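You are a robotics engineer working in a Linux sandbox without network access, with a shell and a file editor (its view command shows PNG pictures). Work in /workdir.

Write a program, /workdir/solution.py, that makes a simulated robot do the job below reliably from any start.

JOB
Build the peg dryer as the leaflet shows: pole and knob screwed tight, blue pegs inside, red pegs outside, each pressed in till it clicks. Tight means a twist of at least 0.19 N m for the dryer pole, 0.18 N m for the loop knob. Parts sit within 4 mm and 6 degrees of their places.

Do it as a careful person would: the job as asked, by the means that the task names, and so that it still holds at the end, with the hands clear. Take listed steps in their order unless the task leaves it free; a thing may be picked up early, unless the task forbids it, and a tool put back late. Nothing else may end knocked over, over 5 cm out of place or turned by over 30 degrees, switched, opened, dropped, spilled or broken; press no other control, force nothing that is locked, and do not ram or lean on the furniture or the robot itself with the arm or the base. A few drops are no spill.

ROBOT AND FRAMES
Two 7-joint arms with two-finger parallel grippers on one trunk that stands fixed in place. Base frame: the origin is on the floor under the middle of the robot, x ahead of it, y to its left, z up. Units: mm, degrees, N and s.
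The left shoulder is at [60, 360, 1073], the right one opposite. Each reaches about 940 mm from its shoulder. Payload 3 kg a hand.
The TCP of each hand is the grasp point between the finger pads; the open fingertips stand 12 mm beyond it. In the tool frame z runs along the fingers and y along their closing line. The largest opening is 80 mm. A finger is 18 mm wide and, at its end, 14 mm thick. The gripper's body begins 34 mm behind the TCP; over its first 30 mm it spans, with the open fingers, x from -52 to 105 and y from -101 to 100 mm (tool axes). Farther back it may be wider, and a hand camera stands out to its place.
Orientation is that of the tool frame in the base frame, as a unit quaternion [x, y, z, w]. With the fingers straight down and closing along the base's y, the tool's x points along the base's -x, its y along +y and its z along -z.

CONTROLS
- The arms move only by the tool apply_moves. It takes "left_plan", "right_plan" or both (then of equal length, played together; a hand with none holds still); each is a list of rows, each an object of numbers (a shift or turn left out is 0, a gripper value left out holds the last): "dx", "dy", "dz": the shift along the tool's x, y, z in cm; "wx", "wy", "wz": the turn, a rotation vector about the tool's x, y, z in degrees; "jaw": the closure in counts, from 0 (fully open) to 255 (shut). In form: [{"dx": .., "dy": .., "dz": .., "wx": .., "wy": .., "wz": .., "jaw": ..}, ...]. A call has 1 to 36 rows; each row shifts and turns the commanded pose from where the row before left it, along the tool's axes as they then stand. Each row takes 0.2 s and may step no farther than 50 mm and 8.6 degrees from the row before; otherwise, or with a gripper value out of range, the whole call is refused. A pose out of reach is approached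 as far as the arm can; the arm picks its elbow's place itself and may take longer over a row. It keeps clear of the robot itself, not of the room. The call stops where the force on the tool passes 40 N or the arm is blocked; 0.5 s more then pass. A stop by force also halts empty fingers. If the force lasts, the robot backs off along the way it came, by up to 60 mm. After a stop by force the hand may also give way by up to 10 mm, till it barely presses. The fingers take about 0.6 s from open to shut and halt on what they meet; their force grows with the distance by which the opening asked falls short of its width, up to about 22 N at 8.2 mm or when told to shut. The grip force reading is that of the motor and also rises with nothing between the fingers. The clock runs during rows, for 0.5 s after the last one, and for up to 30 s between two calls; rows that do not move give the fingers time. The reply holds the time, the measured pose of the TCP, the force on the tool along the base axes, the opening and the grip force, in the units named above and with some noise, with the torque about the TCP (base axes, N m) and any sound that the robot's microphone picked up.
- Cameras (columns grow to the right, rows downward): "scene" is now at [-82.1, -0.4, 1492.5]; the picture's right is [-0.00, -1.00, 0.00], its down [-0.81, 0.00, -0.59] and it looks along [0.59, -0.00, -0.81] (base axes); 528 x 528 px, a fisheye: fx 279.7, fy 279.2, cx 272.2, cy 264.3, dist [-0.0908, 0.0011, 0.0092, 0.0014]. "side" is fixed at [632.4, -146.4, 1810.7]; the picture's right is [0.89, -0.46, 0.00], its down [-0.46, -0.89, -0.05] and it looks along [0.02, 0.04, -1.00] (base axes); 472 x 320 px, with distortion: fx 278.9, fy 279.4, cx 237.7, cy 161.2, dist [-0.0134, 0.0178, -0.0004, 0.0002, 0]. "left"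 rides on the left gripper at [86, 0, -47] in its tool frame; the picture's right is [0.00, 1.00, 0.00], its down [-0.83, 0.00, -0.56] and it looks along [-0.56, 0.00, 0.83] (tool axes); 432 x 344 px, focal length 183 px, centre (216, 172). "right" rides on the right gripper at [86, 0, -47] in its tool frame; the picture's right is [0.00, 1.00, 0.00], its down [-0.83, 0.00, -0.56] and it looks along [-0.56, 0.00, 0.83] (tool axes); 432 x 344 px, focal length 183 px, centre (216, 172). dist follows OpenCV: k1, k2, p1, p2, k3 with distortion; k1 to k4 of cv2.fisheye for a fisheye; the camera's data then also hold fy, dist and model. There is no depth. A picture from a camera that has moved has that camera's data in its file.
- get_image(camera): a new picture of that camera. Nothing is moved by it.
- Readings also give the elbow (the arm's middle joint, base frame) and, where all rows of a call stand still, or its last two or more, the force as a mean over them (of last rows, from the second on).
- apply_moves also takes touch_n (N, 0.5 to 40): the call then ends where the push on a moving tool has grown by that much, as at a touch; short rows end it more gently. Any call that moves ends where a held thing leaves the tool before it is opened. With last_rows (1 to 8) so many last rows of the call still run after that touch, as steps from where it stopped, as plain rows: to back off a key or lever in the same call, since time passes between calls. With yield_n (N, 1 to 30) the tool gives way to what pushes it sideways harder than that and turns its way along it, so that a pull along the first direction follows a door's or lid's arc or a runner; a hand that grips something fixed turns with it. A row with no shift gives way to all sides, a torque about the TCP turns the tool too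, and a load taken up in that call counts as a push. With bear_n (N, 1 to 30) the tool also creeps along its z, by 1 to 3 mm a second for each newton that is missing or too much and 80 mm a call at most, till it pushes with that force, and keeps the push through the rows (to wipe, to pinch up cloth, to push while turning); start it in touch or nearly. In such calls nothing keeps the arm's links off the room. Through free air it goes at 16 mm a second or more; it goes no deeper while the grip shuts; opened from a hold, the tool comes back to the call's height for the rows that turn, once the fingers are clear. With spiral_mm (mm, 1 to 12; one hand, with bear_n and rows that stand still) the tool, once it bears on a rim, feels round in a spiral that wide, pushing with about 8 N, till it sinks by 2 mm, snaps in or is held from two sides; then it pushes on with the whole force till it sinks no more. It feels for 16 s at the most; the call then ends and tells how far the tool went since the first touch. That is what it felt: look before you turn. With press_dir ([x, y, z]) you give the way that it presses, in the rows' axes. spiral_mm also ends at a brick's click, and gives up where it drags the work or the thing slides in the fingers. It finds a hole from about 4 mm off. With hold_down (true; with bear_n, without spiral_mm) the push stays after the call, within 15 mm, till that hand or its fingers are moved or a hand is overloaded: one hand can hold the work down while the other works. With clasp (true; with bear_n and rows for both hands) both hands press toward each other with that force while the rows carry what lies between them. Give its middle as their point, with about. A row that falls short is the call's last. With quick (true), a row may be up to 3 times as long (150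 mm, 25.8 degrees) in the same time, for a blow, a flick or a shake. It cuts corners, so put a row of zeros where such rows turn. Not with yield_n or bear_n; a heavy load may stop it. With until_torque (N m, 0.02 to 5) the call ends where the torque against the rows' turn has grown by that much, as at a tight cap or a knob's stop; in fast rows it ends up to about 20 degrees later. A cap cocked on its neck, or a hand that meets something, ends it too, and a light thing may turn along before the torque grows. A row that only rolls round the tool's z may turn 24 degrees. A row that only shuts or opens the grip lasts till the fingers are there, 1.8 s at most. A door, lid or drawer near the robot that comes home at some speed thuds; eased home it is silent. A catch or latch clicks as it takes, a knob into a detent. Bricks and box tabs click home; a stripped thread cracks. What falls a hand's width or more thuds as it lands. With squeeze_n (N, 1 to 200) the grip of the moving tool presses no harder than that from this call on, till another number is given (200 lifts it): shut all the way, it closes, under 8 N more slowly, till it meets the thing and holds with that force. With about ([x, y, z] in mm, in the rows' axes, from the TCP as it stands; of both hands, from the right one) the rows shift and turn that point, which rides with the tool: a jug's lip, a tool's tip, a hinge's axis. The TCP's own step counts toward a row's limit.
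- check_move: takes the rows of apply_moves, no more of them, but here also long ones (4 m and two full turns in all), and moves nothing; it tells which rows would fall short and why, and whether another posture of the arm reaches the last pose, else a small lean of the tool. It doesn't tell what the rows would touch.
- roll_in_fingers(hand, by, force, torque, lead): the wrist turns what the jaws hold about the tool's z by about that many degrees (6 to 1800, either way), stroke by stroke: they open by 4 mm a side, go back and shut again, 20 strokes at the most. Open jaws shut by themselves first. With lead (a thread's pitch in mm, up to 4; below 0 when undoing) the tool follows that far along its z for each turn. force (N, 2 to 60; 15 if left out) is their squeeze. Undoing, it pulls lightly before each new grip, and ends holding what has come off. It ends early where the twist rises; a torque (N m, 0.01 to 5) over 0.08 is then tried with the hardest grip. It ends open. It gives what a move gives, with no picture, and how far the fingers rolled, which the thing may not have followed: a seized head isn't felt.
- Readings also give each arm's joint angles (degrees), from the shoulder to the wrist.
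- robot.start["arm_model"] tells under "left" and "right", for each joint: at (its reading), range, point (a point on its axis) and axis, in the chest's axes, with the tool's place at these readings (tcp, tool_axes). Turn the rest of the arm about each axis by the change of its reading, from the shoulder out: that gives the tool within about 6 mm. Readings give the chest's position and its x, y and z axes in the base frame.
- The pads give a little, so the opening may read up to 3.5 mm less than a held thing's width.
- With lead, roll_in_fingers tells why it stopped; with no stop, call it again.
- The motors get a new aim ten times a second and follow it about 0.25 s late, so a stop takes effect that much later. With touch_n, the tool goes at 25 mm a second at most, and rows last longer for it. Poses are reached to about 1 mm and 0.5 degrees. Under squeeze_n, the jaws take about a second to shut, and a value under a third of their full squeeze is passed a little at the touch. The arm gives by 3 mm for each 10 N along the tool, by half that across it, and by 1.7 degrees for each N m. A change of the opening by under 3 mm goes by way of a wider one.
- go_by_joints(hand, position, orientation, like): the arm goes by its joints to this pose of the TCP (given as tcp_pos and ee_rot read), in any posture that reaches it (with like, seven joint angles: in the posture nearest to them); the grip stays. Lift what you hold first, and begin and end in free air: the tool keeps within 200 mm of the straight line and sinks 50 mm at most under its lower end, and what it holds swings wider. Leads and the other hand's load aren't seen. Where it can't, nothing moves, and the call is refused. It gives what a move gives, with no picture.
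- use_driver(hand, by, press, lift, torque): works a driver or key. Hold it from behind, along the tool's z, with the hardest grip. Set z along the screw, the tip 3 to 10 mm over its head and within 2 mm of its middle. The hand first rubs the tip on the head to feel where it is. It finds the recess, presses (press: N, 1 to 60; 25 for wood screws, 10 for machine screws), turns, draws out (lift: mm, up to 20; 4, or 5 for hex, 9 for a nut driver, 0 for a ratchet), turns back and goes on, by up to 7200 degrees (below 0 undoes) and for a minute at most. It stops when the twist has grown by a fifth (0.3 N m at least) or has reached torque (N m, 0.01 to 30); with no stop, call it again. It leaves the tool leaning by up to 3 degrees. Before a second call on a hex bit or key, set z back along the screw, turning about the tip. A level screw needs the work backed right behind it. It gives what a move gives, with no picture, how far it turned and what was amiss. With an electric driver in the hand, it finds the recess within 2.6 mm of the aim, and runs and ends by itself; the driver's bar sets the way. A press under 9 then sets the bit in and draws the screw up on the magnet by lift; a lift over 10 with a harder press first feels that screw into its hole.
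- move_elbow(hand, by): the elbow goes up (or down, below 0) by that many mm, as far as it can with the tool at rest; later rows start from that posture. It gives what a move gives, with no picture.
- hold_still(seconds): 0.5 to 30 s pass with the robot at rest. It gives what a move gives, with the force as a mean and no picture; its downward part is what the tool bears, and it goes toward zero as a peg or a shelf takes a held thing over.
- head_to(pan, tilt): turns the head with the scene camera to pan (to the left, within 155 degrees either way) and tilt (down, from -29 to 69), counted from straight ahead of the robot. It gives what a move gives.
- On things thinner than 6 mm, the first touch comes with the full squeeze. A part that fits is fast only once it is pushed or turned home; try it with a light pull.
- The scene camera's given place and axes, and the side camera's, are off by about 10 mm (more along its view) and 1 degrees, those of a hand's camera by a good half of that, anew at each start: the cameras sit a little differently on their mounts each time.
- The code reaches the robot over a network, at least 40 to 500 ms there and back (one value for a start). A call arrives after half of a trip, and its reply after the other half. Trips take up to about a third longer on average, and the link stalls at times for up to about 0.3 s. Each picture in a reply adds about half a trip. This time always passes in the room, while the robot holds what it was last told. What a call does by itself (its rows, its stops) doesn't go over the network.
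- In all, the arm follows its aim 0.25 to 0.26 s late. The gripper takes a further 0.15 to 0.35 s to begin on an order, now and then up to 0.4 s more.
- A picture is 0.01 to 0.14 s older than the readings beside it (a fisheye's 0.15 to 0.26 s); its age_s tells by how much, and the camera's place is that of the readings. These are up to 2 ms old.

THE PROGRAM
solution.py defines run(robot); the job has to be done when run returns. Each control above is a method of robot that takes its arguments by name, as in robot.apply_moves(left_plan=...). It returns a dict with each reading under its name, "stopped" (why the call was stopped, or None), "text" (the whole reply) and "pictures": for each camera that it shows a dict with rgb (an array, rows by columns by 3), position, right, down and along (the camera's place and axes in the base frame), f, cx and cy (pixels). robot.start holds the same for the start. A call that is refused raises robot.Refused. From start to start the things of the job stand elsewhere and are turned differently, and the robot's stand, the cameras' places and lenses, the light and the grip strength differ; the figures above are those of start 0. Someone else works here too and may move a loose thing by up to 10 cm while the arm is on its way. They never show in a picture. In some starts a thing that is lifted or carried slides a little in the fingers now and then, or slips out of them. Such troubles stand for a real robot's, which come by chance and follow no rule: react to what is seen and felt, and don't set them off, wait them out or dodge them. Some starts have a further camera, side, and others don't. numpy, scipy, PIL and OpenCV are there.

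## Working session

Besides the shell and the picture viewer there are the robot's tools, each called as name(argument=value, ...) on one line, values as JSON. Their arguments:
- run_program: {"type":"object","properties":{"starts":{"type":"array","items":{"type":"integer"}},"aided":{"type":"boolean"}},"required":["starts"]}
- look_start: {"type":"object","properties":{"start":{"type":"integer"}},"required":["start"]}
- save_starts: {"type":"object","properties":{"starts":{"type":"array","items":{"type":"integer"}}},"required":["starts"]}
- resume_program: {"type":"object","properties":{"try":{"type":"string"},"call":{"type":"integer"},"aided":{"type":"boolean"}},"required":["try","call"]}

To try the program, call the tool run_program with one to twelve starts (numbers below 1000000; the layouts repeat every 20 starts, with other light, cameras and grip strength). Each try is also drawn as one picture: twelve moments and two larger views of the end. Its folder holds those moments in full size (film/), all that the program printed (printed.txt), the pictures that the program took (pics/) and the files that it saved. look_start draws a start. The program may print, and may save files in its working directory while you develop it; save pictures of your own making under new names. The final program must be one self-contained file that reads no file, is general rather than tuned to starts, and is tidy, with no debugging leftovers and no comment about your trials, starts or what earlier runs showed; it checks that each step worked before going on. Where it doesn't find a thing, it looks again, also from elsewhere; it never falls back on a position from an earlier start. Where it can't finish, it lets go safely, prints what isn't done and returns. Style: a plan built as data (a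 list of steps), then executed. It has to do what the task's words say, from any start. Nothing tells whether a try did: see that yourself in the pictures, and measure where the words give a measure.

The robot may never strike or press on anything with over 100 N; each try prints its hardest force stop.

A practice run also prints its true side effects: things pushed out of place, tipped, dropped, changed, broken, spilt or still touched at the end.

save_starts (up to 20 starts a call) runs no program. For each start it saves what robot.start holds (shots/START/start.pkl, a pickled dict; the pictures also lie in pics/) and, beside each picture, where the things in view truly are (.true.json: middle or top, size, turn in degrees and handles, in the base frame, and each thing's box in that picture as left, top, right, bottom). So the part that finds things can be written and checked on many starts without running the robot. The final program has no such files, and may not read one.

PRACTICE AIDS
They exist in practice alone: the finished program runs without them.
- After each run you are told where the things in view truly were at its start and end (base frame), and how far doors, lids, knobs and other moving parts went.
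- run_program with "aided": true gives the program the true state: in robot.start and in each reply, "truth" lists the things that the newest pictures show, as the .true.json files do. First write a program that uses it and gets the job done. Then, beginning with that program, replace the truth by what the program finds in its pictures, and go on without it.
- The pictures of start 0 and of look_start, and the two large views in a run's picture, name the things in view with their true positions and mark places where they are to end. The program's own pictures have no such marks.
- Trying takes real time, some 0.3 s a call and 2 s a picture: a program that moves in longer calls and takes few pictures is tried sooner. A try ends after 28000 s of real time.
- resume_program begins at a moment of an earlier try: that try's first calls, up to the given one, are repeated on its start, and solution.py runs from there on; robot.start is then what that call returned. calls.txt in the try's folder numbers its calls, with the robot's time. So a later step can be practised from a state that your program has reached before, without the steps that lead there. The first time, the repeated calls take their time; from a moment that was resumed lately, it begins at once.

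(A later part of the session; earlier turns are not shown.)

View /workdir/pics/a.png

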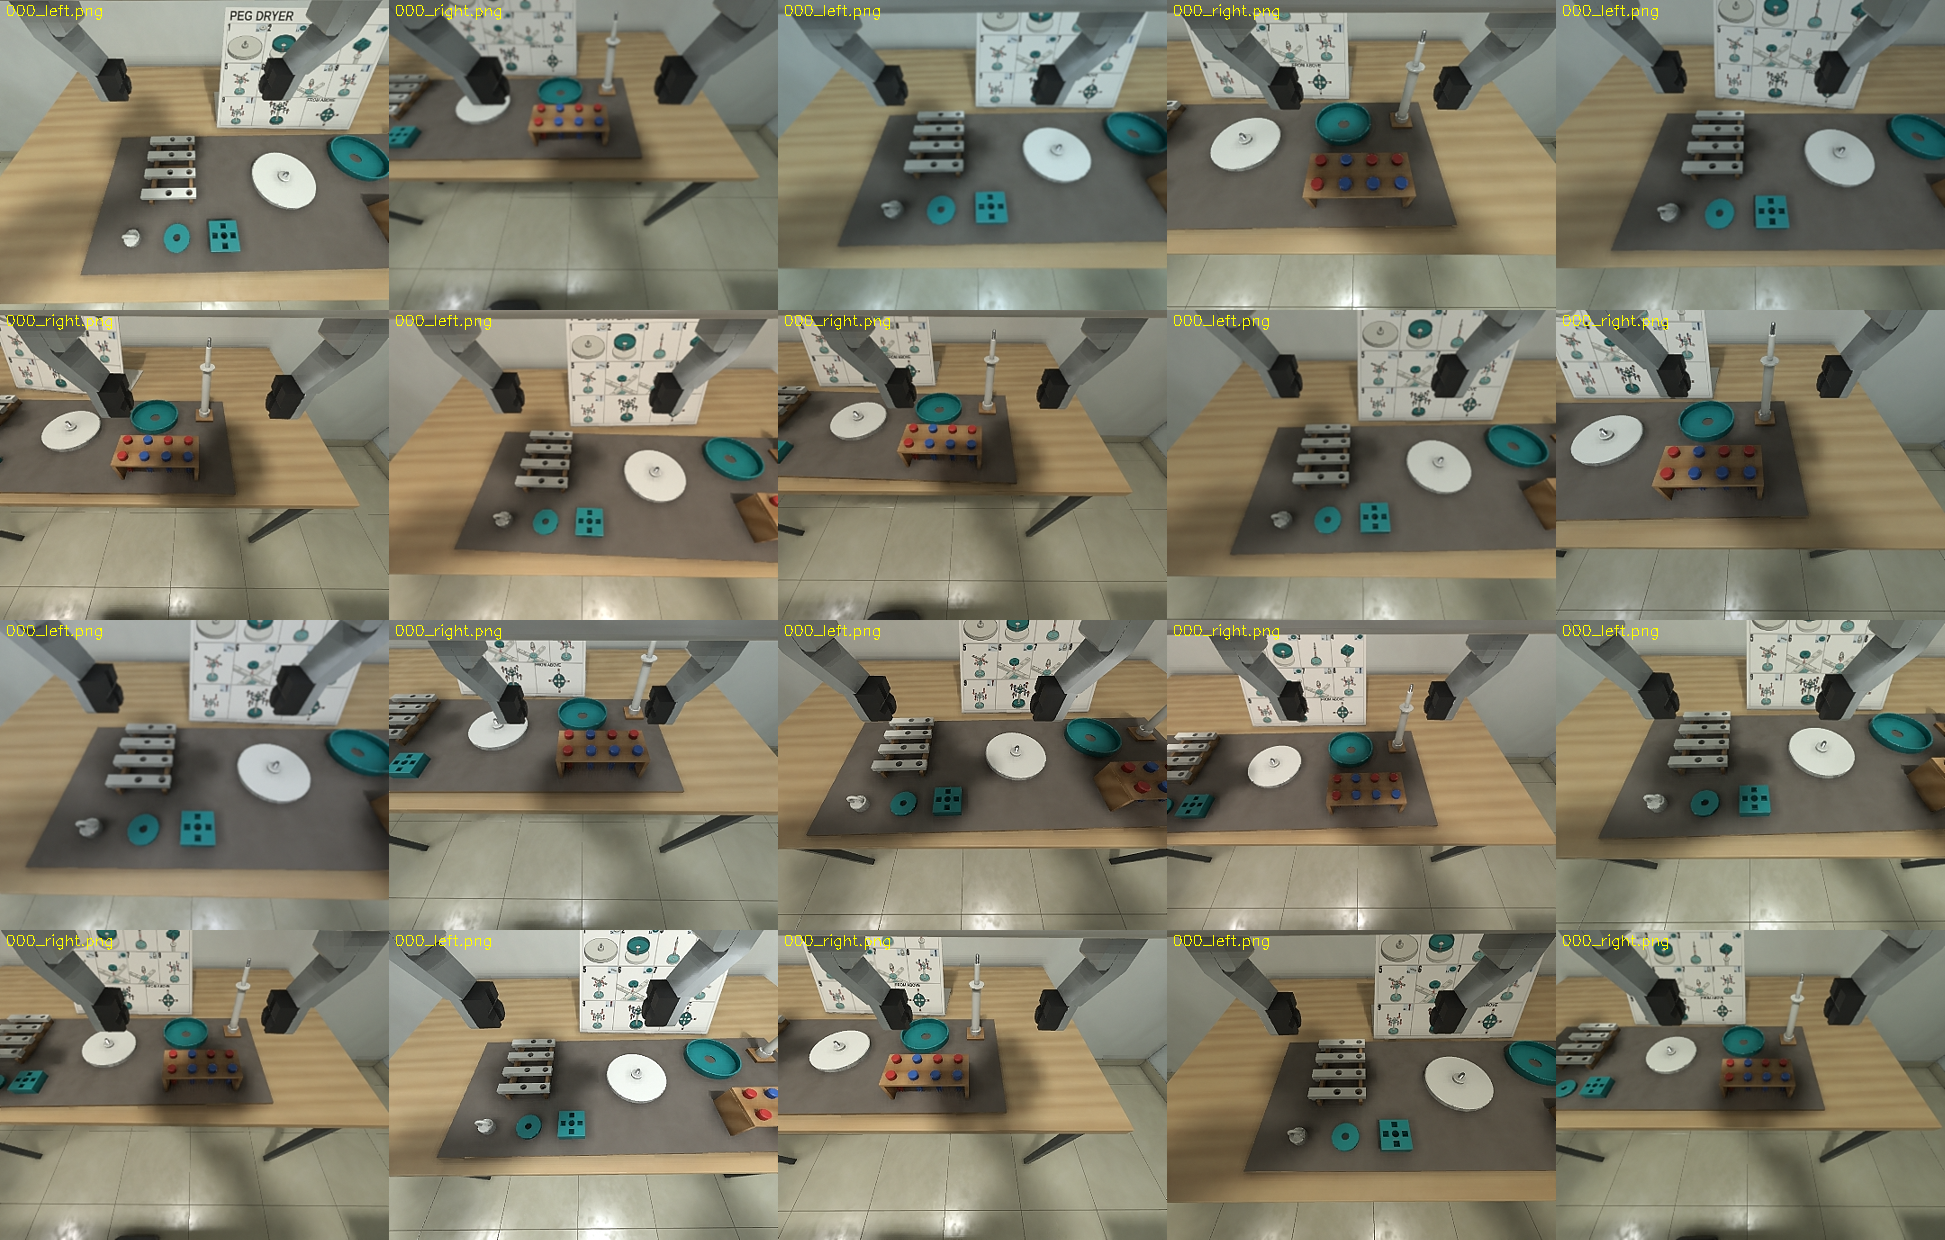

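```bash
cd /workdir; ls; ls dev runs shots | head -120; cat dev/lib0.py; cat dev/e13.py
```

```text
dev
pics
runs
shots
solution.py
start0
dev:
e1.py
e10.py
e11.py
e12.py
e13.py
e2.py
e3.py
e4.py
e5.py
e6.py
e7.py
e8.py
e9.py
lib0.py
m1.py
m2.py
m3.py
mL6.npy
mR6.npy
meas.py
view.py

runs:
002_start1
003_start0
004_start1
005_start4
006_start6
007_start6
008_start6
009_start6
010_start6
011_start6
012_start6
013_start6
014_start6
015_start4
015_start6
016_start6

shots:
0
1
10
11
12
13
14
15
16
17
18
19
2
3
4
5
6
7
8
9
import numpy as np, cv2, pickle, json
from scipy.spatial.transform import Rotation as Rot
DOWN = np.diag([-1.0, 1.0, -1.0])
def Rz(a): return Rot.from_euler('z', a, degrees=True).as_matrix()
def Ry(a): return Rot.from_euler('y', a, degrees=True).as_matrix()
def Rx(a): return Rot.from_euler('x', a, degrees=True).as_matrix()
def down(yaw=0, pitch=0): return Rz(yaw) @ Ry(-pitch) @ DOWN
CAM = np.array([86., 0, -47])
ALONG = np.array([-0.5621, 0, 0.8271])
class Bot:
    def __init__(s, robot):
        s.r = robot; s.last = robot.start; s.n = 0
    def pose(s, h):
        return np.array(s.last[h+'_tcp_pos'], float), Rot.from_quat(s.last[h+'_ee_rot']).as_matrix()
    def call(s, name, **k):
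        r = getattr(s.r, name)(**k)
        if 'left_tcp_pos' in r or 'right_tcp_pos' in r: s.last = {**s.last, **r}
        s.reply = r
        return r
    def rows(s, p0, R0, p1, R1, step=45., turn=7.5, nmin=1, h=None):
        def split(R):
            M = R@DOWN.T; z = M[:, 2]; ax = np.cross([0, 0, 1], z); n = np.linalg.norm(ax)
            sw = ax/n*np.arctan2(n, z[2]) if n > 1e-9 else np.zeros(3)
            T = Rot.from_rotvec(sw).as_matrix().T@M; yaw = np.degrees(np.arctan2(T[1, 0], T[0, 0]))
            return sw, yaw
        (s0, y0), (s1, y1) = split(R0), split(R1)
        if h:
            mid = -65 if h == 'left' else 60
            y0 = (y0-mid+180) % 360+mid-180; y1 = (y1-mid+180) % 360+mid-180
        else: y1 = y0+(y1-y0+180) % 360-180
        n = int(max(nmin, np.ceil(np.linalg.norm(p1-p0)/step), np.ceil(np.hypot(y1-y0, np.degrees(np.linalg.norm(s1-s0)))/turn)))
        out = []; R = R0
        for i in range(1, n+1):
            t = i/n; Q = Rot.from_rotvec(s0+(s1-s0)*t).as_matrix()@down(y0+(y1-y0)*t)
            d = R.T @ (p1-p0)/n/10; w = Rot.from_matrix(R.T@Q).as_rotvec(degrees=True)
            out.append(dict(dx=d[0], dy=d[1], dz=d[2], wx=w[0], wy=w[1], wz=w[2])); R = Q
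        return [{k: float(v) for k, v in r.items()} for r in out]
    def go(s, h, p, R=None, step=45., jaw=None, still=0, quiet=False, **k):
        p0, R0 = s.pose(h)
        if R is None: R = R0
        rows = s.rows(p0, R0, np.array(p, float), R, step, h=h) + [dict(dx=0.) for _ in range(still)]
        if jaw is not None: rows[0]['jaw'] = jaw
        for i in range(0, len(rows), 36):
            r = s.call('apply_moves', **{h+'_plan': rows[i:i+36]}, **k)
            if r['stopped']: break
        if not quiet or r['stopped']: s.say(h, 'go %s' % np.round(p, 1)); s.extra()
        return r
    def say(s, h, tag=''):
        l = s.last; p, R = s.pose(h)
        print(tag, '| t', l['time'], h, l[h+'_tcp_pos'], 'rv', np.round(Rot.from_matrix(R@DOWN.T).as_rotvec(degrees=True), 1), 'F', l[h+'_ft_force'], 'T', l[h+'_torque'], 'w', l[h+'_width'], 'g', l[h+'_grip_force'], 'STOP' if s.reply.get('stopped') else '')
    def jaw(s, h, v, **k):
        r = s.call('apply_moves', **{h+'_plan': [dict(jaw=v)]}, **k); s.say(h, 'jaw %d' % v); return r
    def snap(s, cam, name):
        r = s.call('get_image', camera=cam)
        pic = dict(r['pictures'][cam]); pic['truth'] = r.get('truth'); pic['state'] = {k: v for k, v in s.last.items() if k not in ('pictures', 'text', 'arm_model','truth')}
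        pickle.dump(pic, open(name+'.pkl', 'wb'))
        return pic
    def look(s, h, target, dist, yaw, pitch, name):
        R = down(yaw, pitch)
        p = np.array(target, float) - R @ (CAM + dist*ALONG)
        s.go(h, p, R)
        return s.snap(h, name)
    def fine(s, h, p, R, tol=0.6, n=4, **k):
        p = np.array(p, float)
        for i in range(n):
            s.go(h, p, R, quiet=True, **k)
            q, Q = s.pose(h)
            if s.reply['stopped'] or (np.linalg.norm(q-p) < tol and Rot.from_matrix(Q.T@R).magnitude() < 0.004): break
        s.say(h, 'fine %s (%d)' % (np.round(p, 1), i+1))
    def rel(s, h, d, n=None, step=45., quiet=False, **k):
        p, R = s.pose(h)
        r = s.call('apply_moves', **{h+'_plan': s.rows(p, R, p+np.array(d, float), R, step, nmin=n or 1)}, **k)
        if not quiet: s.say(h, 'rel %s' % (d,)); s.extra()
        return r
    def extra(s):
        skip = ('time', 'left_', 'right_', 'chest', 'head pan', 'left joints', 'right joints', 'stops so far')
        for l in s.reply['text'].split('\n'):
            if not l.startswith(skip): print('     >>', l[:400])
    def truth(s, names=None, cam='side'):
        r = s.call('get_image', camera=cam)
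        for t in r['truth']:
            if names is None or any(n in t['name'] for n in names): print('     TRUTH', t['name'], t['centre'], 'yaw', t['yaw'], 'tilt', t['tilt'], t['foot_top_z'], {k: v for k, v in t.items() if k not in ('name','centre','yaw','tilt','foot_top_z','size','box')})
        return r['truth']
def jawfor(w): return int(round(255*(1-w/80.)))
def find(tr, name): return [np.array(t['centre']) for t in tr if t['name'] == name]
class H:
    def __init__(s,b,h): s.b=b; s.h=h; s.cp,s.cR=b.pose(h)
    def mv(s,p,R=None,step=45.,jaw=None,tag=None,**k):
        b=s.b; R=s.cR if R is None else R; pts=np.atleast_2d(np.array(p,float)); rows=[]; p0=s.cp; R0=s.cR
        for q in pts: rows+=b.rows(p0,R0,q,R,step,h=s.h); p0=q; R0=R
        if jaw is not None: rows[0]['jaw']=jaw
        for i in range(0,len(rows),36):
            r=b.call('apply_moves',**{s.h+'_plan':rows[i:i+36]},**k)
            if r['stopped']: break
        m,M=b.pose(s.h)
        if r['stopped']:
            if 'line' in r['stopped']:
                d=p0-s.cp; d/=np.linalg.norm(d); s.cp=s.cp+d*((m-s.cp)@d)
            else: s.cp,s.cR=m,M
        else:
            s.cp=p0+0.15*(m-p0)*(np.linalg.norm(m-p0)<2); s.cR=R
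        if tag or r['stopped'] or 'reach' in r['text'] or 'sound' in r['text']: b.say(s.h,'%s %s'%(tag,np.round(p0,1))); b.extra()
        return r
    def sync(s): s.cp,s.cR=s.b.pose(s.h)
    def z(s): return s.b.pose(s.h)[0][2]
    def insert(s,xy,zrim,zend,touch=3):
        offs=[(0,0),(0,0),(.8,0),(-.8,0),(0,.8),(0,-.8),(1,1),(-1,-1),(1,-1),(-1,1),(1.6,0),(-1.6,0),(0,1.6),(0,-1.6)]
        for k,o in enumerate(offs):
            q=xy+np.array(o); s.mv([*q,max(zrim,s.z() if k else 0)+2],step=6)
            s.mv([*q,zend],step=3,touch_n=touch,tag='insert %d'%k)
            if s.z()<zrim-3: return True
        return False
def T(b,name,cam='side'):
    r=b.call('get_image',camera=cam); return [t for t in r['truth'] if name in t['name']]
def run(robot):
    b = Bot(robot); h = 'left'; L=H(b,h); Rr=H(b,'right'); bias=np.array([.3,.8])
    def centre(): return np.array(T(b,'dryer pole')[0]['centre'][:2])+bias
    C=centre(); A=-18
    L.mv([*C,1002],down(A)); L.mv([*C,990]); L.insert(C,977,930); b.jaw(h,0); L.mv([*C,990]); b.snap(h,'hubK')
    b.truth(['hub','pole'])
    for i,a in enumerate((A,A-180,A-90,A+90)):
        L.mv([700,279,1010],down(-90),jaw=jawfor(38))
        def nxt(): return sorted([t for t in T(b,'arm') if t['centre'][2]<800],key=lambda t:t['centre'][0])[0]
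        q=nxt()
        if q['centre'][0]>840:
            R=Ry(-15)@down(-90); g=np.array([*(q['centre'][:2]+bias+[0,18]),779.])
            L.mv(g-R[:,2]*60,R,jaw=jawfor(48)); b.snap(h,'leanA'); L.mv([g-R[:,2]*15,g],step=15,tag='lean'); b.jaw(h,255)
            L.mv([g+[0,0,4],g+[-73,0,4],g+[-73,0,0.5]],step=20); b.jaw(h,jawfor(48)); L.mv(g+[-73,0,0]-R[:,2]*50); L.mv([700,279,900],down(-90),jaw=jawfor(38)); q=nxt()
        print(q); y=q['yaw']; u=np.array([np.cos(np.radians(y)),np.sin(np.radians(y))])
        g=np.array([*(q['centre'][:2]+bias-18*u),778.])
        L.mv(g+[0,0,60],down(y)); b.snap(h,'arm%dA'%i); L.mv([g+[0,0,15],g],step=15,tag='pick')
        b.jaw(h,255); L.mv(g+[0,0,60]); b.snap(h,'arm%dE'%i); L.mv([g[0]-40,g[1],1020])
        hub=T(b,'hub')[0]; a=a+(hub['yaw']-a+45)%90-45; C=centre()
        u=np.array([np.cos(np.radians(a)),np.sin(np.radians(a))])
        L.mv([*(C+u*55),1020],down(a)); b.snap(h,'arm%dF'%i); L.mv([*(C+u*55),968],step=25); b.snap(h,'arm%dH'%i)
        L.insert(C+u*55,959,938); b.truth(['hub','arm']); b.snap(h,'arm%dI'%i)
        b.jaw(h,jawfor(38)); L.mv([*(C+u*55),1012]); b.truth(['hub','arm']); b.snap(h,'arm%dK'%i)
    g=np.array([*(T(b,'disc')[0]['centre'][:2]+bias),762.5]); Y=-20
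    L.mv([630,241,1010],down(Y),jaw=0); L.mv(g+[0,0,60]); b.snap(h,'discA'); L.mv([g+[0,0,15],g],step=15); b.jaw(h,255); b.snap(h,'discC')
    L.mv([630,241,1010]); C=centre(); L.mv([*(C+[15,-5]),1020]); b.snap(h,'discD'); L.mv([*C,988],step=20); b.snap(h,'discF')
    L.insert(C,966.5,955); b.truth(['hub','arm','disc']); b.snap(h,'discG'); b.jaw(h,0); L.mv([*C,1010]); b.truth(['hub','arm','disc']); b.snap(h,'discH')
    g=np.array([*(T(b,'knob')[0]['centre'][:2]+bias),764]); Y=75
    L.mv([630,331,1010],down(Y),jaw=jawfor(50)); L.mv(g+[0,0,70]); b.snap(h,'knobA'); L.mv([g+[0,0,35],g],step=15); b.jaw(h,255); b.snap(h,'knobD')
    L.mv([630,331,1020]); C=centre(); L.mv([*C,1020]); b.snap(h,'knobE'); L.mv([*C,990],step=15); b.snap(h,'knobG'); b.truth(['knob','pole'])
    L.insert(C,983,965); b.truth(['knob','pole'])
    for i in range(8):
        r=b.call('apply_moves',left_plan=[dict(wz=20.,dz=0.125*20/360)]*14,until_torque=0.08); b.say(h,'turn'); b.extra(); b.truth(['knob'])
        if r['stopped']: break
        b.jaw(h,jawfor(42)); b.call('apply_moves',left_plan=[dict(wz=-20.)]*14); b.jaw(h,255)
    for i in range(10):
        b.call('apply_moves',left_plan=[dict(wz=2.)]); b.say(h,'tight'); b.extra()
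        if i%2: b.truth(['knob','dryer pole','foot','hub'])
    b.jaw(h,jawfor(50)); L.sync(); L.mv([*C,1050]); b.snap(h,'knobH'); b.truth(); L.mv([550,350,1050],down(0))
    h='right'; bias=np.zeros(2); C=centre()
    Rr.mv([620,-150,1080],down(20)); b.snap(h,'cross0')
    for i,(g,rad,k) in enumerate((([622,-352],73,0),([667,-352],119,1),([667,-307],119,3))):
        arms=sorted(T(b,'arm'),key=lambda t:(t['yaw']-A+45)%360); t=arms[k]; a=t['yaw']; u=np.array([np.cos(np.radians(a)),np.sin(np.radians(a))]); P=np.array(t['centre'][:2])+u*(rad-73)
        Rr.mv([*g,1000],down(45),jaw=jawfor(34)); Rr.mv([*g,880]); b.snap(h,'peg%dA'%i); Rr.mv([[*g,840],[*g,826.5]],step=15,tag='pick'); b.jaw(h,255); b.snap(h,'peg%dB'%i)
        Rr.mv([*g,900],step=15); b.snap(h,'peg%dC'%i); Rr.mv([*g,1080])
        Y=(a+180+30)%360-30 if rad==73 else (a+180+45)%360-45
        Y={0:72,1:72,3:72}[k] if rad==119 else 72
        Rr.mv([*P,1080],down(Y)); b.snap(h,'peg%dD'%i); Rr.mv([*P,1020],step=20); b.snap(h,'peg%dE'%i)
        Rr.insert(P,1012,955,touch=3); b.snap(h,'peg%dF'%i); b.truth(['peg'])
        for j in range(14):
            r=Rr.mv(Rr.cp-[0,0,1.],tag='press'); print('   ',{k:v for k,v in r.items() if 'sound' in k or 'heard' in k})
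            if b.last['right_ft_force'][2]>17 or 'click' in r['text']: break
        b.truth(['peg','foot','hub']); b.snap(h,'peg%dG'%i); b.jaw(h,jawfor(34)); Rr.mv([*P,1040]); b.snap(h,'peg%dH'%i); b.truth(['peg','foot','hub']); Rr.mv([*P,1080])
```

```bash
cd /workdir; cat dev/meas.py; cat dev/m3.py; cat dev/view.py; ls shots/0 shots/0/pics; cat shots/0/pics/000_left.true.json | head -60; cat shots/0/pics/000_left.json
```

```text
"""offline measuring tool: parametric edge models"""
import numpy as np, cv2, pickle
from scipy.spatial.transform import Rotation as Rot
from scipy.optimize import least_squares
def load(p):
    d=pickle.load(open(p,'rb'))
    R=np.array([d['right'],d['down'],d['along']]).T
    u,s,vt=np.linalg.svd(R); d['R']=u@vt; d['p']=np.array(d['position'])
    d['img']=cv2.GaussianBlur(d['rgb'].astype(np.float32),(0,0),0.6); d['name']=p.split('/')[-1]
    return d
def campose(v,m):
    return v['R']@Rot.from_rotvec(m[3:6],degrees=True).as_matrix(), v['p']+v['R']@m[:3]
def proj(v,m,P):
    R,p=campose(v,m); Q=(P-p)@R
    f=182.9+(m[6] if len(m)>6 else 0); c=np.array([215.5,171.5])+(m[7:9] if len(m)>7 else 0)
    return Q[:,:2]/Q[:,2:]*f+c
def back(v,m,uv,axis,val):
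    R,p=campose(v,m); d=R@np.array([(uv[0]-215.5)/182.9,(uv[1]-171.5)/182.9,1]); return p+d*(val-p[axis])/d[axis]
def circle(c,r,z,n=48,up=1,out=1):
    a=np.arange(n)*2*np.pi/n; e=np.c_[np.cos(a),np.sin(a),0*a]
    return np.hstack([np.array([c[0],c[1],z])+r*e, np.c_[-e[:,1],e[:,0],0*a], np.tile([0,0,up],(n,1)), out*e])
def line(a,b,n1,n2,n=12):
    a,b=np.array(a,float),np.array(b,float); t=((np.arange(n)+.5)/n*.8+.1)[:,None]
    return np.hstack([a+(b-a)*t,np.tile(np.r_[(b-a)/np.linalg.norm(b-a),n1,n2],(n,1))])
def rect(x0,x1,y0,y1,z,up=1,out=1,n=12):
    U=[0,0,up]
    return np.vstack([line([x0,y0,z],[x1,y0,z],U,[0,-out,0],n),line([x0,y1,z],[x1,y1,z],U,[0,out,0],n),line([x0,y0,z],[x0,y1,z],U,[-out,0,0],n),line([x1,y0,z],[x1,y1,z],U,[out,0,0],n)])
def posts(x0,x1,y0,y1,z0,z1,n=6):
    return np.vstack([line([x,y,z0],[x,y,z1],[sx,0,0],[0,sy,0],n) for x,sx in((x0,-1),(x1,1)) for y,sy in((y0,-1),(y1,1))])
def place(E,p,yaw):
    R=Rot.from_euler('z',yaw,degrees=True).as_matrix(); F=(E.reshape(-1,4,3)@R.T); F[:,0]+=p; return F.reshape(-1,12)
def measure(v,m,E,rng):
    R,p=campose(v,m); P=E[:,:3]; ray=p-P; ray/=np.linalg.norm(ray,axis=1)[:,None]
    vis=np.maximum((ray*E[:,6:9]).sum(1),(ray*E[:,9:12]).sum(1))>0.05
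    uv=proj(v,m,P); t=proj(v,m,P+E[:,3:6]*.1)-uv; t/=np.linalg.norm(t,axis=1)[:,None]; n=np.c_[-t[:,1],t[:,0]]
    s=np.arange(-rng-1,rng+1.01,.25); X=(uv[:,None]+s[None,:,None]*n[:,None]).astype(np.float32)
    pr=cv2.remap(v['img'],X[...,0],X[...,1],cv2.INTER_CUBIC)
    g=np.linalg.norm(pr[:,4:]-pr[:,:-4],axis=2); s=s[2:-2]
    k=np.argmax(g*np.exp(-.5*(s/rng/1.2)**2),1); i=np.arange(len(k))
    for _ in range(3):
        k=np.clip(k,1,len(s)-2); k=k+np.argmax(np.c_[g[i,k-1],g[i,k],g[i,k+1]],1)-1
    ok=vis&(k>0)&(k<len(s)-1)&(uv>3).all(1)&(uv<[428,340]).all(1); k=np.clip(k,1,len(s)-2)
    a,b,c=g[i,k-1],g[i,k],g[i,k+1]; d=s[k]+.25*.5*(a-c)/np.minimum(a-2*b+c,-1e-6)
    ok&=b>4
    return np.where(ok)[0],(uv+d[:,None]*n)[ok],n[ok],np.minimum(1,b[ok]/20)
def fit(views,model,par,free,m,mfree=(),rngs=(8,5,3,2,1.5,1.5),verbose=True):
    par=dict(par); m=np.array(m,float); mfree=list(mfree)
    for rng in rngs:
        M=[measure(v,m,model(par,v,m),rng) for v in views]
        def res(x):
            q={**par,**dict(zip(free,x))}; mm=m.copy(); mm[mfree]=x[len(free):]
            return np.concatenate([w*((proj(v,mm,model(q,v,mm)[i,:3])-u)*n).sum(1) for v,(i,u,n,w) in zip(views,M)])
        r=least_squares(res,np.r_[[par[k] for k in free],m[mfree]],loss='cauchy',f_scale=rng/5,max_nfev=15)
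        par.update(zip(free,r.x)); m[mfree]=r.x[len(free):]
    if verbose: print({k:round(float(par[k]),2) for k in free},np.round(m,2),'mad',round(np.median(np.abs(r.fun)),3),len(r.fun))
    return par,m
def draw(views,model,par,m,out,S=4,cols=3,half=60):
    ims=[]
    for v in views:
        E=model(par,v,m); R,p=campose(v,m); ray=p-E[:,:3]
        vis=np.maximum((ray*E[:,6:9]).sum(1),(ray*E[:,9:12]).sum(1))>0
        uv=proj(v,m,E[vis,:3]); c=np.round((uv.max(0)+uv.min(0))/2).astype(int)
        im=cv2.getRectSubPix(v['rgb'],(2*half+1,2*half+1),(float(c[0]),float(c[1]))); im=cv2.resize(im,None,fx=S,fy=S,interpolation=cv2.INTER_CUBIC)
        for q in (uv-c+half+.5)*S-.5: cv2.circle(im,(int(round(q[0])),int(round(q[1]))),1,(255,0,255),-1)
        ims.append(im[::-1,::-1])
    while len(ims)%cols: ims.append(ims[0]*0)
    cv2.imwrite(out,np.vstack([np.hstack(ims[i:i+cols]) for i in range(0,len(ims),cols)])[...,::-1])
def sides(c,r,z0,z1,v,m,n=10):
    R,p=campose(v,m); d=p[:2]-np.array(c[:2]); a=np.arctan2(d[1],d[0]); b=np.arccos(r/np.linalg.norm(d)); u=np.r_[d/np.linalg.norm(d),0]
    return np.vstack([line([c[0]+r*np.cos(t),c[1]+r*np.sin(t),z0],[c[0]+r*np.cos(t),c[1]+r*np.sin(t),z1],u,u,n) for t in(a+b,a-b)])
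import sys; sys.path.insert(0,'dev')
from meas import *
D='runs/008_start6/'
L=lambda *n:[load(D+k+'.pkl') for k in n]
m=np.zeros(6)
def dish(q,v,m):
    c=(q['dx'],q['dy'])
    return np.vstack([circle(c,q['R'],q['dz'],96),circle(c,q['R'],749,96,up=-1),circle(c,q['r'],q['fz'],24,out=-1)])
def foot(q,v,m):
    c=(q['fx'],q['fy'])
    return np.vstack([circle(c,q['FR'],q['z1'],96),circle(c,q['FR'],749.5,96,up=-1)])
import pickle
for t in load(D+'dish0.pkl')['truth']: print(t['name'],t['centre'],t['size'],t.get('foot_top_z'))
q=dict(dx=820,dy=-245,dz=767,R=70,r=15,fz=752)
V=L('dish0','dish1','dish2','pole2','pole3','rfoot0')
for t in V[0]['truth']:
    if 'dish' in t['name']: q['dx'],q['dy']=t['centre'][:2]
q,m=fit(V,dish,q,['dx','dy'],m,range(6),rngs=(10,8,5,3))
q,m=fit(V,dish,q,list(q),m,range(6),rngs=(3,2,1.5,1.5))
draw(V,dish,q,m,'pics/a.png',half=105,S=3)
np.save('dev/mR6.npy',m)
def pole(q,v,m):
    c=(q['x'],q['y'])
    return np.vstack([sides(c,q['rs'],790,880,v,m,20),sides(c,q['rp'],905,935,v,m),sides(c,q['rt'],942,952,v,m),circle(c,q['rf'],q['zf'],32),circle(c,q['rf'],q['zf']-q['tf'],32,up=-1),circle(c,q['rp'],q['zp'],12),circle(c,q['rt'],q['zt'],12)])
V=L('pole0','pole1','pole2','pole3','polegrip0')
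q=dict(x=830,y=-394.5,rs=11,rp=6,rt=4,rf=18,zf=898,tf=3,zp=939,zt=954)
q,m=fit(V,pole,q,['x','y'],m,rngs=(5,3))
q,m=fit(V,pole,q,list(q),m,rngs=(3,2,1.5,1.5))
draw(V,pole,q,m,'pics/b.png',half=105,S=3)
import sys,pickle,cv2,numpy as np
def load(p):
    if p.endswith('.pkl'): return pickle.load(open(p,'rb'))['rgb']
    return cv2.imread(p)[...,::-1]
# usage: view.py out scale cols files...
out,scale,cols=sys.argv[1],float(sys.argv[2]),int(sys.argv[3])
ims=[]
for f in sys.argv[4:]:
    im=load(f)[::-1,::-1]
    im=cv2.resize(im,None,fx=scale,fy=scale,interpolation=cv2.INTER_CUBIC)
    im=np.ascontiguousarray(im); cv2.putText(im,f.split('/')[-1],(5,15),0,0.5,(255,255,0),1)
    ims.append(im)
while len(ims)%cols: ims.append(np.zeros_like(ims[0]))
g=np.vstack([np.hstack(ims[i:i+cols]) for i in range(0,len(ims),cols)])
cv2.imwrite(out,g[...,::-1])
shots/0:
pics
start.pkl

shots/0/pics:
000_left.json
000_left.png
000_left.true.json
000_right.json
000_right.png
000_right.true.json
000_scene.json
000_scene.png
000_scene.true.json
000_side.json
000_side.png
000_side.true.json
{"time_s": 0.0, "things": [{"name": "weighted foot", "centre": [765.0, -39.0, 767.0], "size": [152.0, 152.0, 36.0], "yaw": -89.0, "tilt": 0, "foot_top_z": [749.0, 785.0], "box": [81, 111, 153, 174]}, {"name": "drip dish", "centre": [828.0, -263.0, 758.0], "size": [140.0, 140.0, 18.0], "yaw": -89.0, "tilt": 0, "foot_top_z": [749.0, 767.0], "box": [0, 142, 69, 194]}, {"name": "square hub", "centre": [633.0, 125.0, 760.0], "size": [56.0, 56.0, 22.0], "yaw": -89.0, "tilt": 0, "foot_top_z": [749.0, 771.0], "box": [165, 63, 200, 99]}, {"name": "lock disc", "centre": [632.0, 220.0, 753.0], "size": [54.0, 54.0, 9.0], "yaw": -89.0, "tilt": 0, "foot_top_z": [749.0, 758.0], "box": [221, 63, 250, 96]}, {"name": "dryer arm",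 "centre": [719.0, 241.0, 766.0], "size": [122.0, 22.0, 29.0], "yaw": -89.0, "tilt": 0, "foot_top_z": [752.0, 781.0], "box": [214, 122, 276, 135]}, {"name": "dryer arm", "centre": [771.0, 242.0, 766.0], "size": [122.0, 22.0, 29.0], "yaw": -89.0, "tilt": 0, "foot_top_z": [752.0, 781.0], "box": [215, 144, 272, 157]}, {"name": "dryer arm", "centre": [823.0, 242.0, 766.0], "size": [122.0, 22.0, 29.0], "yaw": -89.0, "tilt": 0, "foot_top_z": [752.0, 781.0], "box": [215, 164, 268, 176]}, {"name": "dryer arm", "centre": [875.0, 243.0, 766.0], "size": [122.0, 22.0, 29.0], "yaw": -89.0, "tilt": 0, "foot_top_z": [752.0, 781.0], "box": [216, 181, 265, 193]}, {"name": "dryer pole", "centre": [839.0, -413.0, 855.0], "size": [36.0, 36.0, 197.0], "yaw": -89.0, "tilt": 0, "foot_top_z": [757.0, 954.0]}, {"name": "loop knob", "centre": [631.0, 310.0, 770.0], "size": [32.0, 30.0, 43.0], "yaw": -89.0, "tilt": 0, "foot_top_z": [749.0, 791.0], "box": [275, 69, 297, 89]}, {"name": "fork peg", "centre": [631.0, -372.0, 790.0], "size": [20.0, 20.0, 66.0], "yaw": -89.0, "tilt": 0, "foot_top_z": [757.0, 823.0]}, {"name": "fork peg", "centre": [676.0, -372.0, 790.0], "size": [20.0, 20.0, 66.0], "yaw": -89.0, "tilt": 0, "foot_top_z": [757.0, 823.0]}, {"name": "fork peg", "centre": [630.0, -282.0, 790.0], "size": [20.0, 20.0, 66.0], "yaw": -89.0, "tilt": 0, "foot_top_z": [757.0, 823.0]}, {"name": "fork peg", "centre": [675.0, -237.0, 790.0], "size": [20.0, 20.0, 66.0], "yaw": -89.0, "tilt": 0, "foot_top_z": [757.0, 823.0]}, {"name": "fork peg", "centre": [631.0, -327.0, 790.0], "size": [20.0, 20.0, 66.0], "yaw": -89.0, "tilt": 0, "foot_top_z": [757.0, 823.0]}, {"name": "fork peg", "centre": [676.0, -327.0, 790.0], "size": [20.0, 20.0, 66.0], "yaw": -89.0, "tilt": 0, "foot_top_z": [757.0, 823.0]}]}{"position":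 [581.9, 184.0, 1128.8], "right": [0.0004, 1.0, 0.0002], "down": [0.8271, -0.0004, 0.5622], "along": [0.5622, -0.0001, -0.8271], "f": 182.9, "cx": 216.0, "cy": 172.0, "age_s": 0.042}
```

View /workdir/start0/pics/000_scene.png

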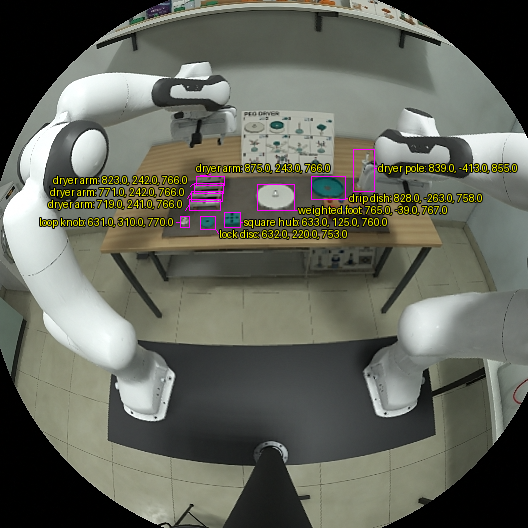

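```bash
cd /workdir; ls runs/007_start6 runs/008_start6 runs/016_start6 | tr '\n' ' '; python3 dev/view.py pics/a.png 1.2 3 runs/007_start6/{hub0,disc0,knob0,arm0,peg0,peg2}.pkl runs/008_start6/{dish0,pole0,rfoot0}.pkl
```

```text
runs/007_start6: arm0.pkl arm1.pkl arm2.pkl arm3.pkl arm4.pkl calls.txt disc0.pkl disc1.pkl disc2.pkl dish0.pkl dish1.pkl film film.png grip0.pkl grip1.pkl grip2.pkl hub0.pkl hub1.pkl hub2.pkl hub3.pkl hub4.pkl hub5.pkl knob0.pkl knob1.pkl knob2.pkl knob3.pkl lclosed.pkl lfoot0.pkl lfoot1.pkl peg0.pkl peg1.pkl peg2.pkl peg3.pkl peg4.pkl peg5.pkl pegside.pkl pics pole0.pkl pole1.pkl pole2.pkl pole3.pkl printed.txt rclosed.pkl rfoot0.pkl rfoot1.pkl solution.py  runs/008_start6: calls.txt dish0.pkl dish1.pkl dish2.pkl dishgrip0.pkl dishgrip1.pkl dishgrip2.pkl dishgrip3.pkl dishon.pkl film film.png footB.pkl pics pole0.pkl pole1.pkl pole2.pkl pole3.pkl polegrip0.pkl polegrip1.pkl polegrip2.pkl printed.txt rfoot0.pkl rfoot1.pkl solution.py  runs/016_start6: arm0A.pkl arm0E.pkl arm0F.pkl arm0H.pkl arm0I.pkl arm0K.pkl arm1A.pkl arm1E.pkl arm1F.pkl arm1H.pkl arm1I.pkl arm1K.pkl arm2A.pkl arm2E.pkl arm2F.pkl arm2H.pkl arm2I.pkl arm2K.pkl arm3A.pkl arm3E.pkl arm3F.pkl arm3H.pkl arm3I.pkl arm3K.pkl calls.txt cross0.pkl discA.pkl discC.pkl discD.pkl discF.pkl discG.pkl discH.pkl film film.png hubK.pkl knobA.pkl knobD.pkl knobE.pkl knobG.pkl knobH.pkl leanA.pkl peg0A.pkl peg0B.pkl peg0C.pkl peg0D.pkl peg0E.pkl peg0F.pkl peg0G.pkl peg0H.pkl peg1A.pkl peg1B.pkl peg1C.pkl peg1D.pkl peg1E.pkl peg1F.pkl peg1G.pkl peg1H.pkl peg2A.pkl peg2B.pkl peg2C.pkl peg2D.pkl peg2E.pkl peg2F.pkl peg2G.pkl peg2H.pkl pics printed.txt solution.py 
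```

View /workdir/pics/a.png

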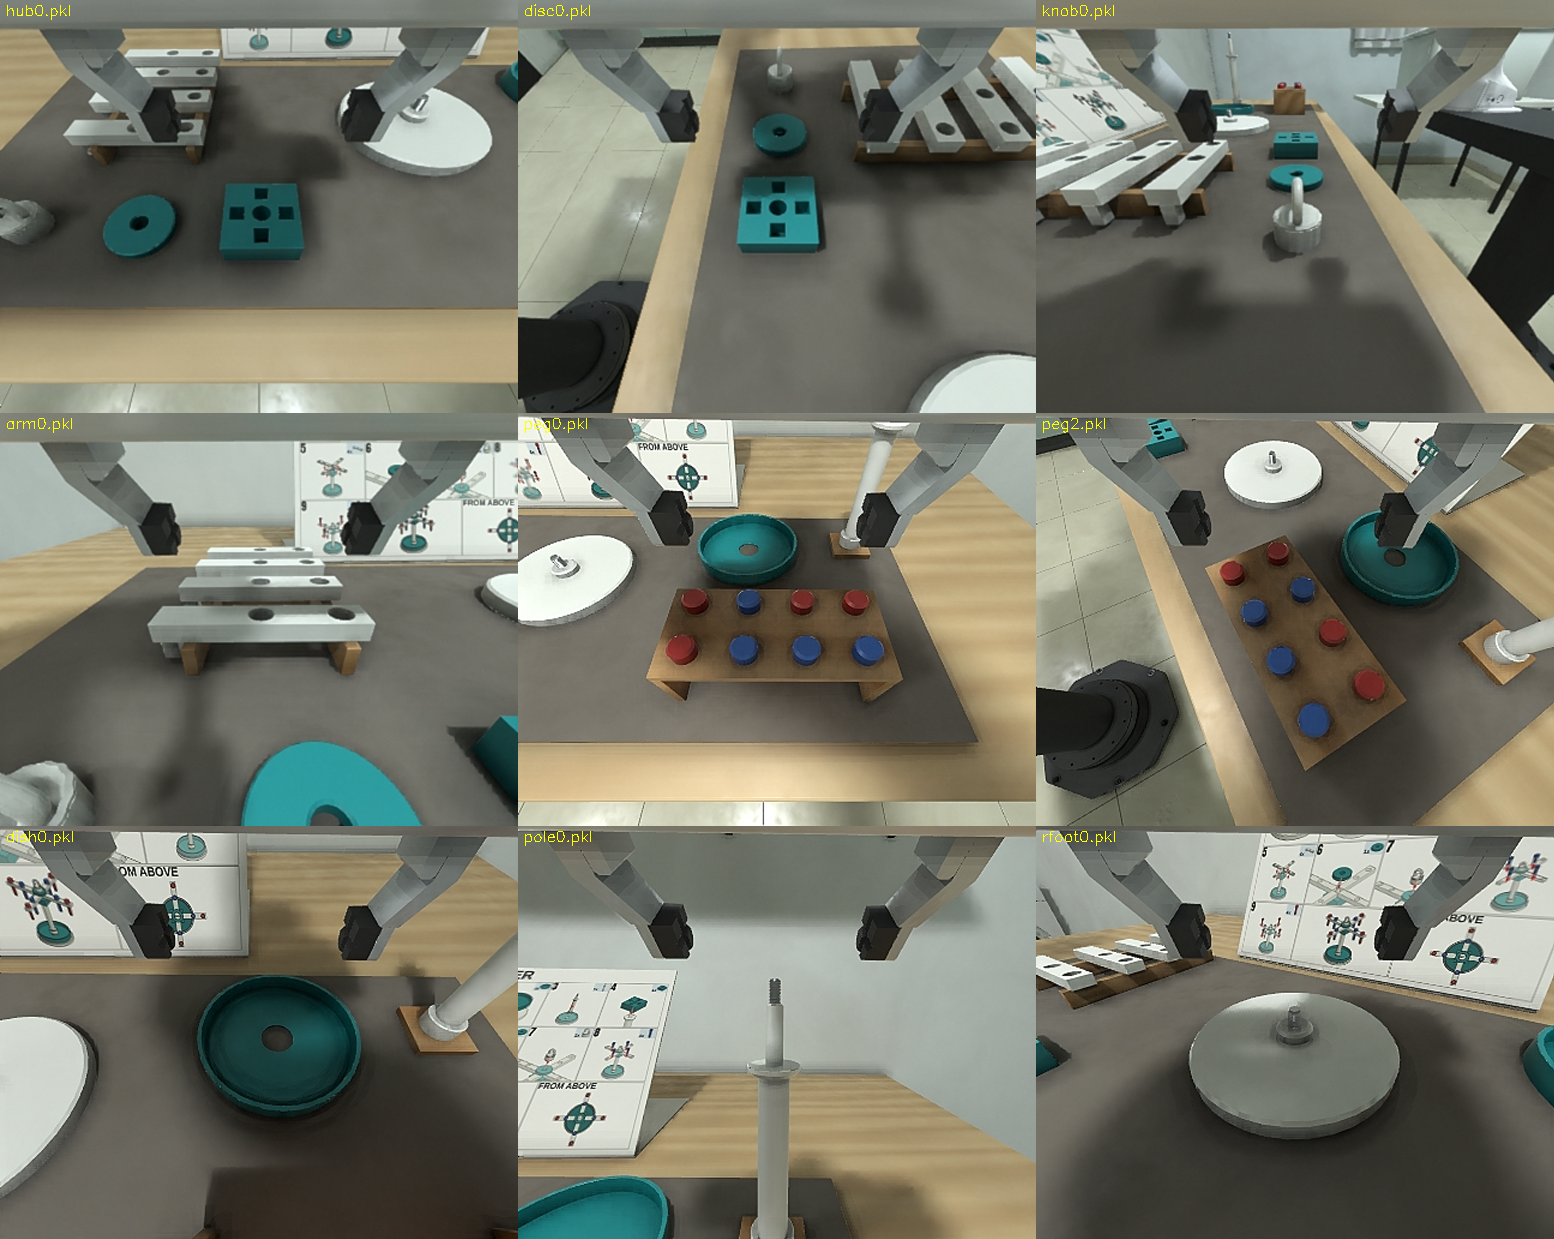

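```bash
cd /workdir; python3 dev/view.py pics/a.png 1.2 3 runs/016_start6/{hubK,arm0A,arm0E,arm0F,arm0H,arm1F,arm2H,arm3F,arm3K}.pkl;  python3 dev/view.py pics/b.png 1.2 3 runs/016_start6/{discA,discD,discF,knobA,knobE,knobG,peg0A,peg0D,peg0E}.pkl
```

```text
(no output)
```

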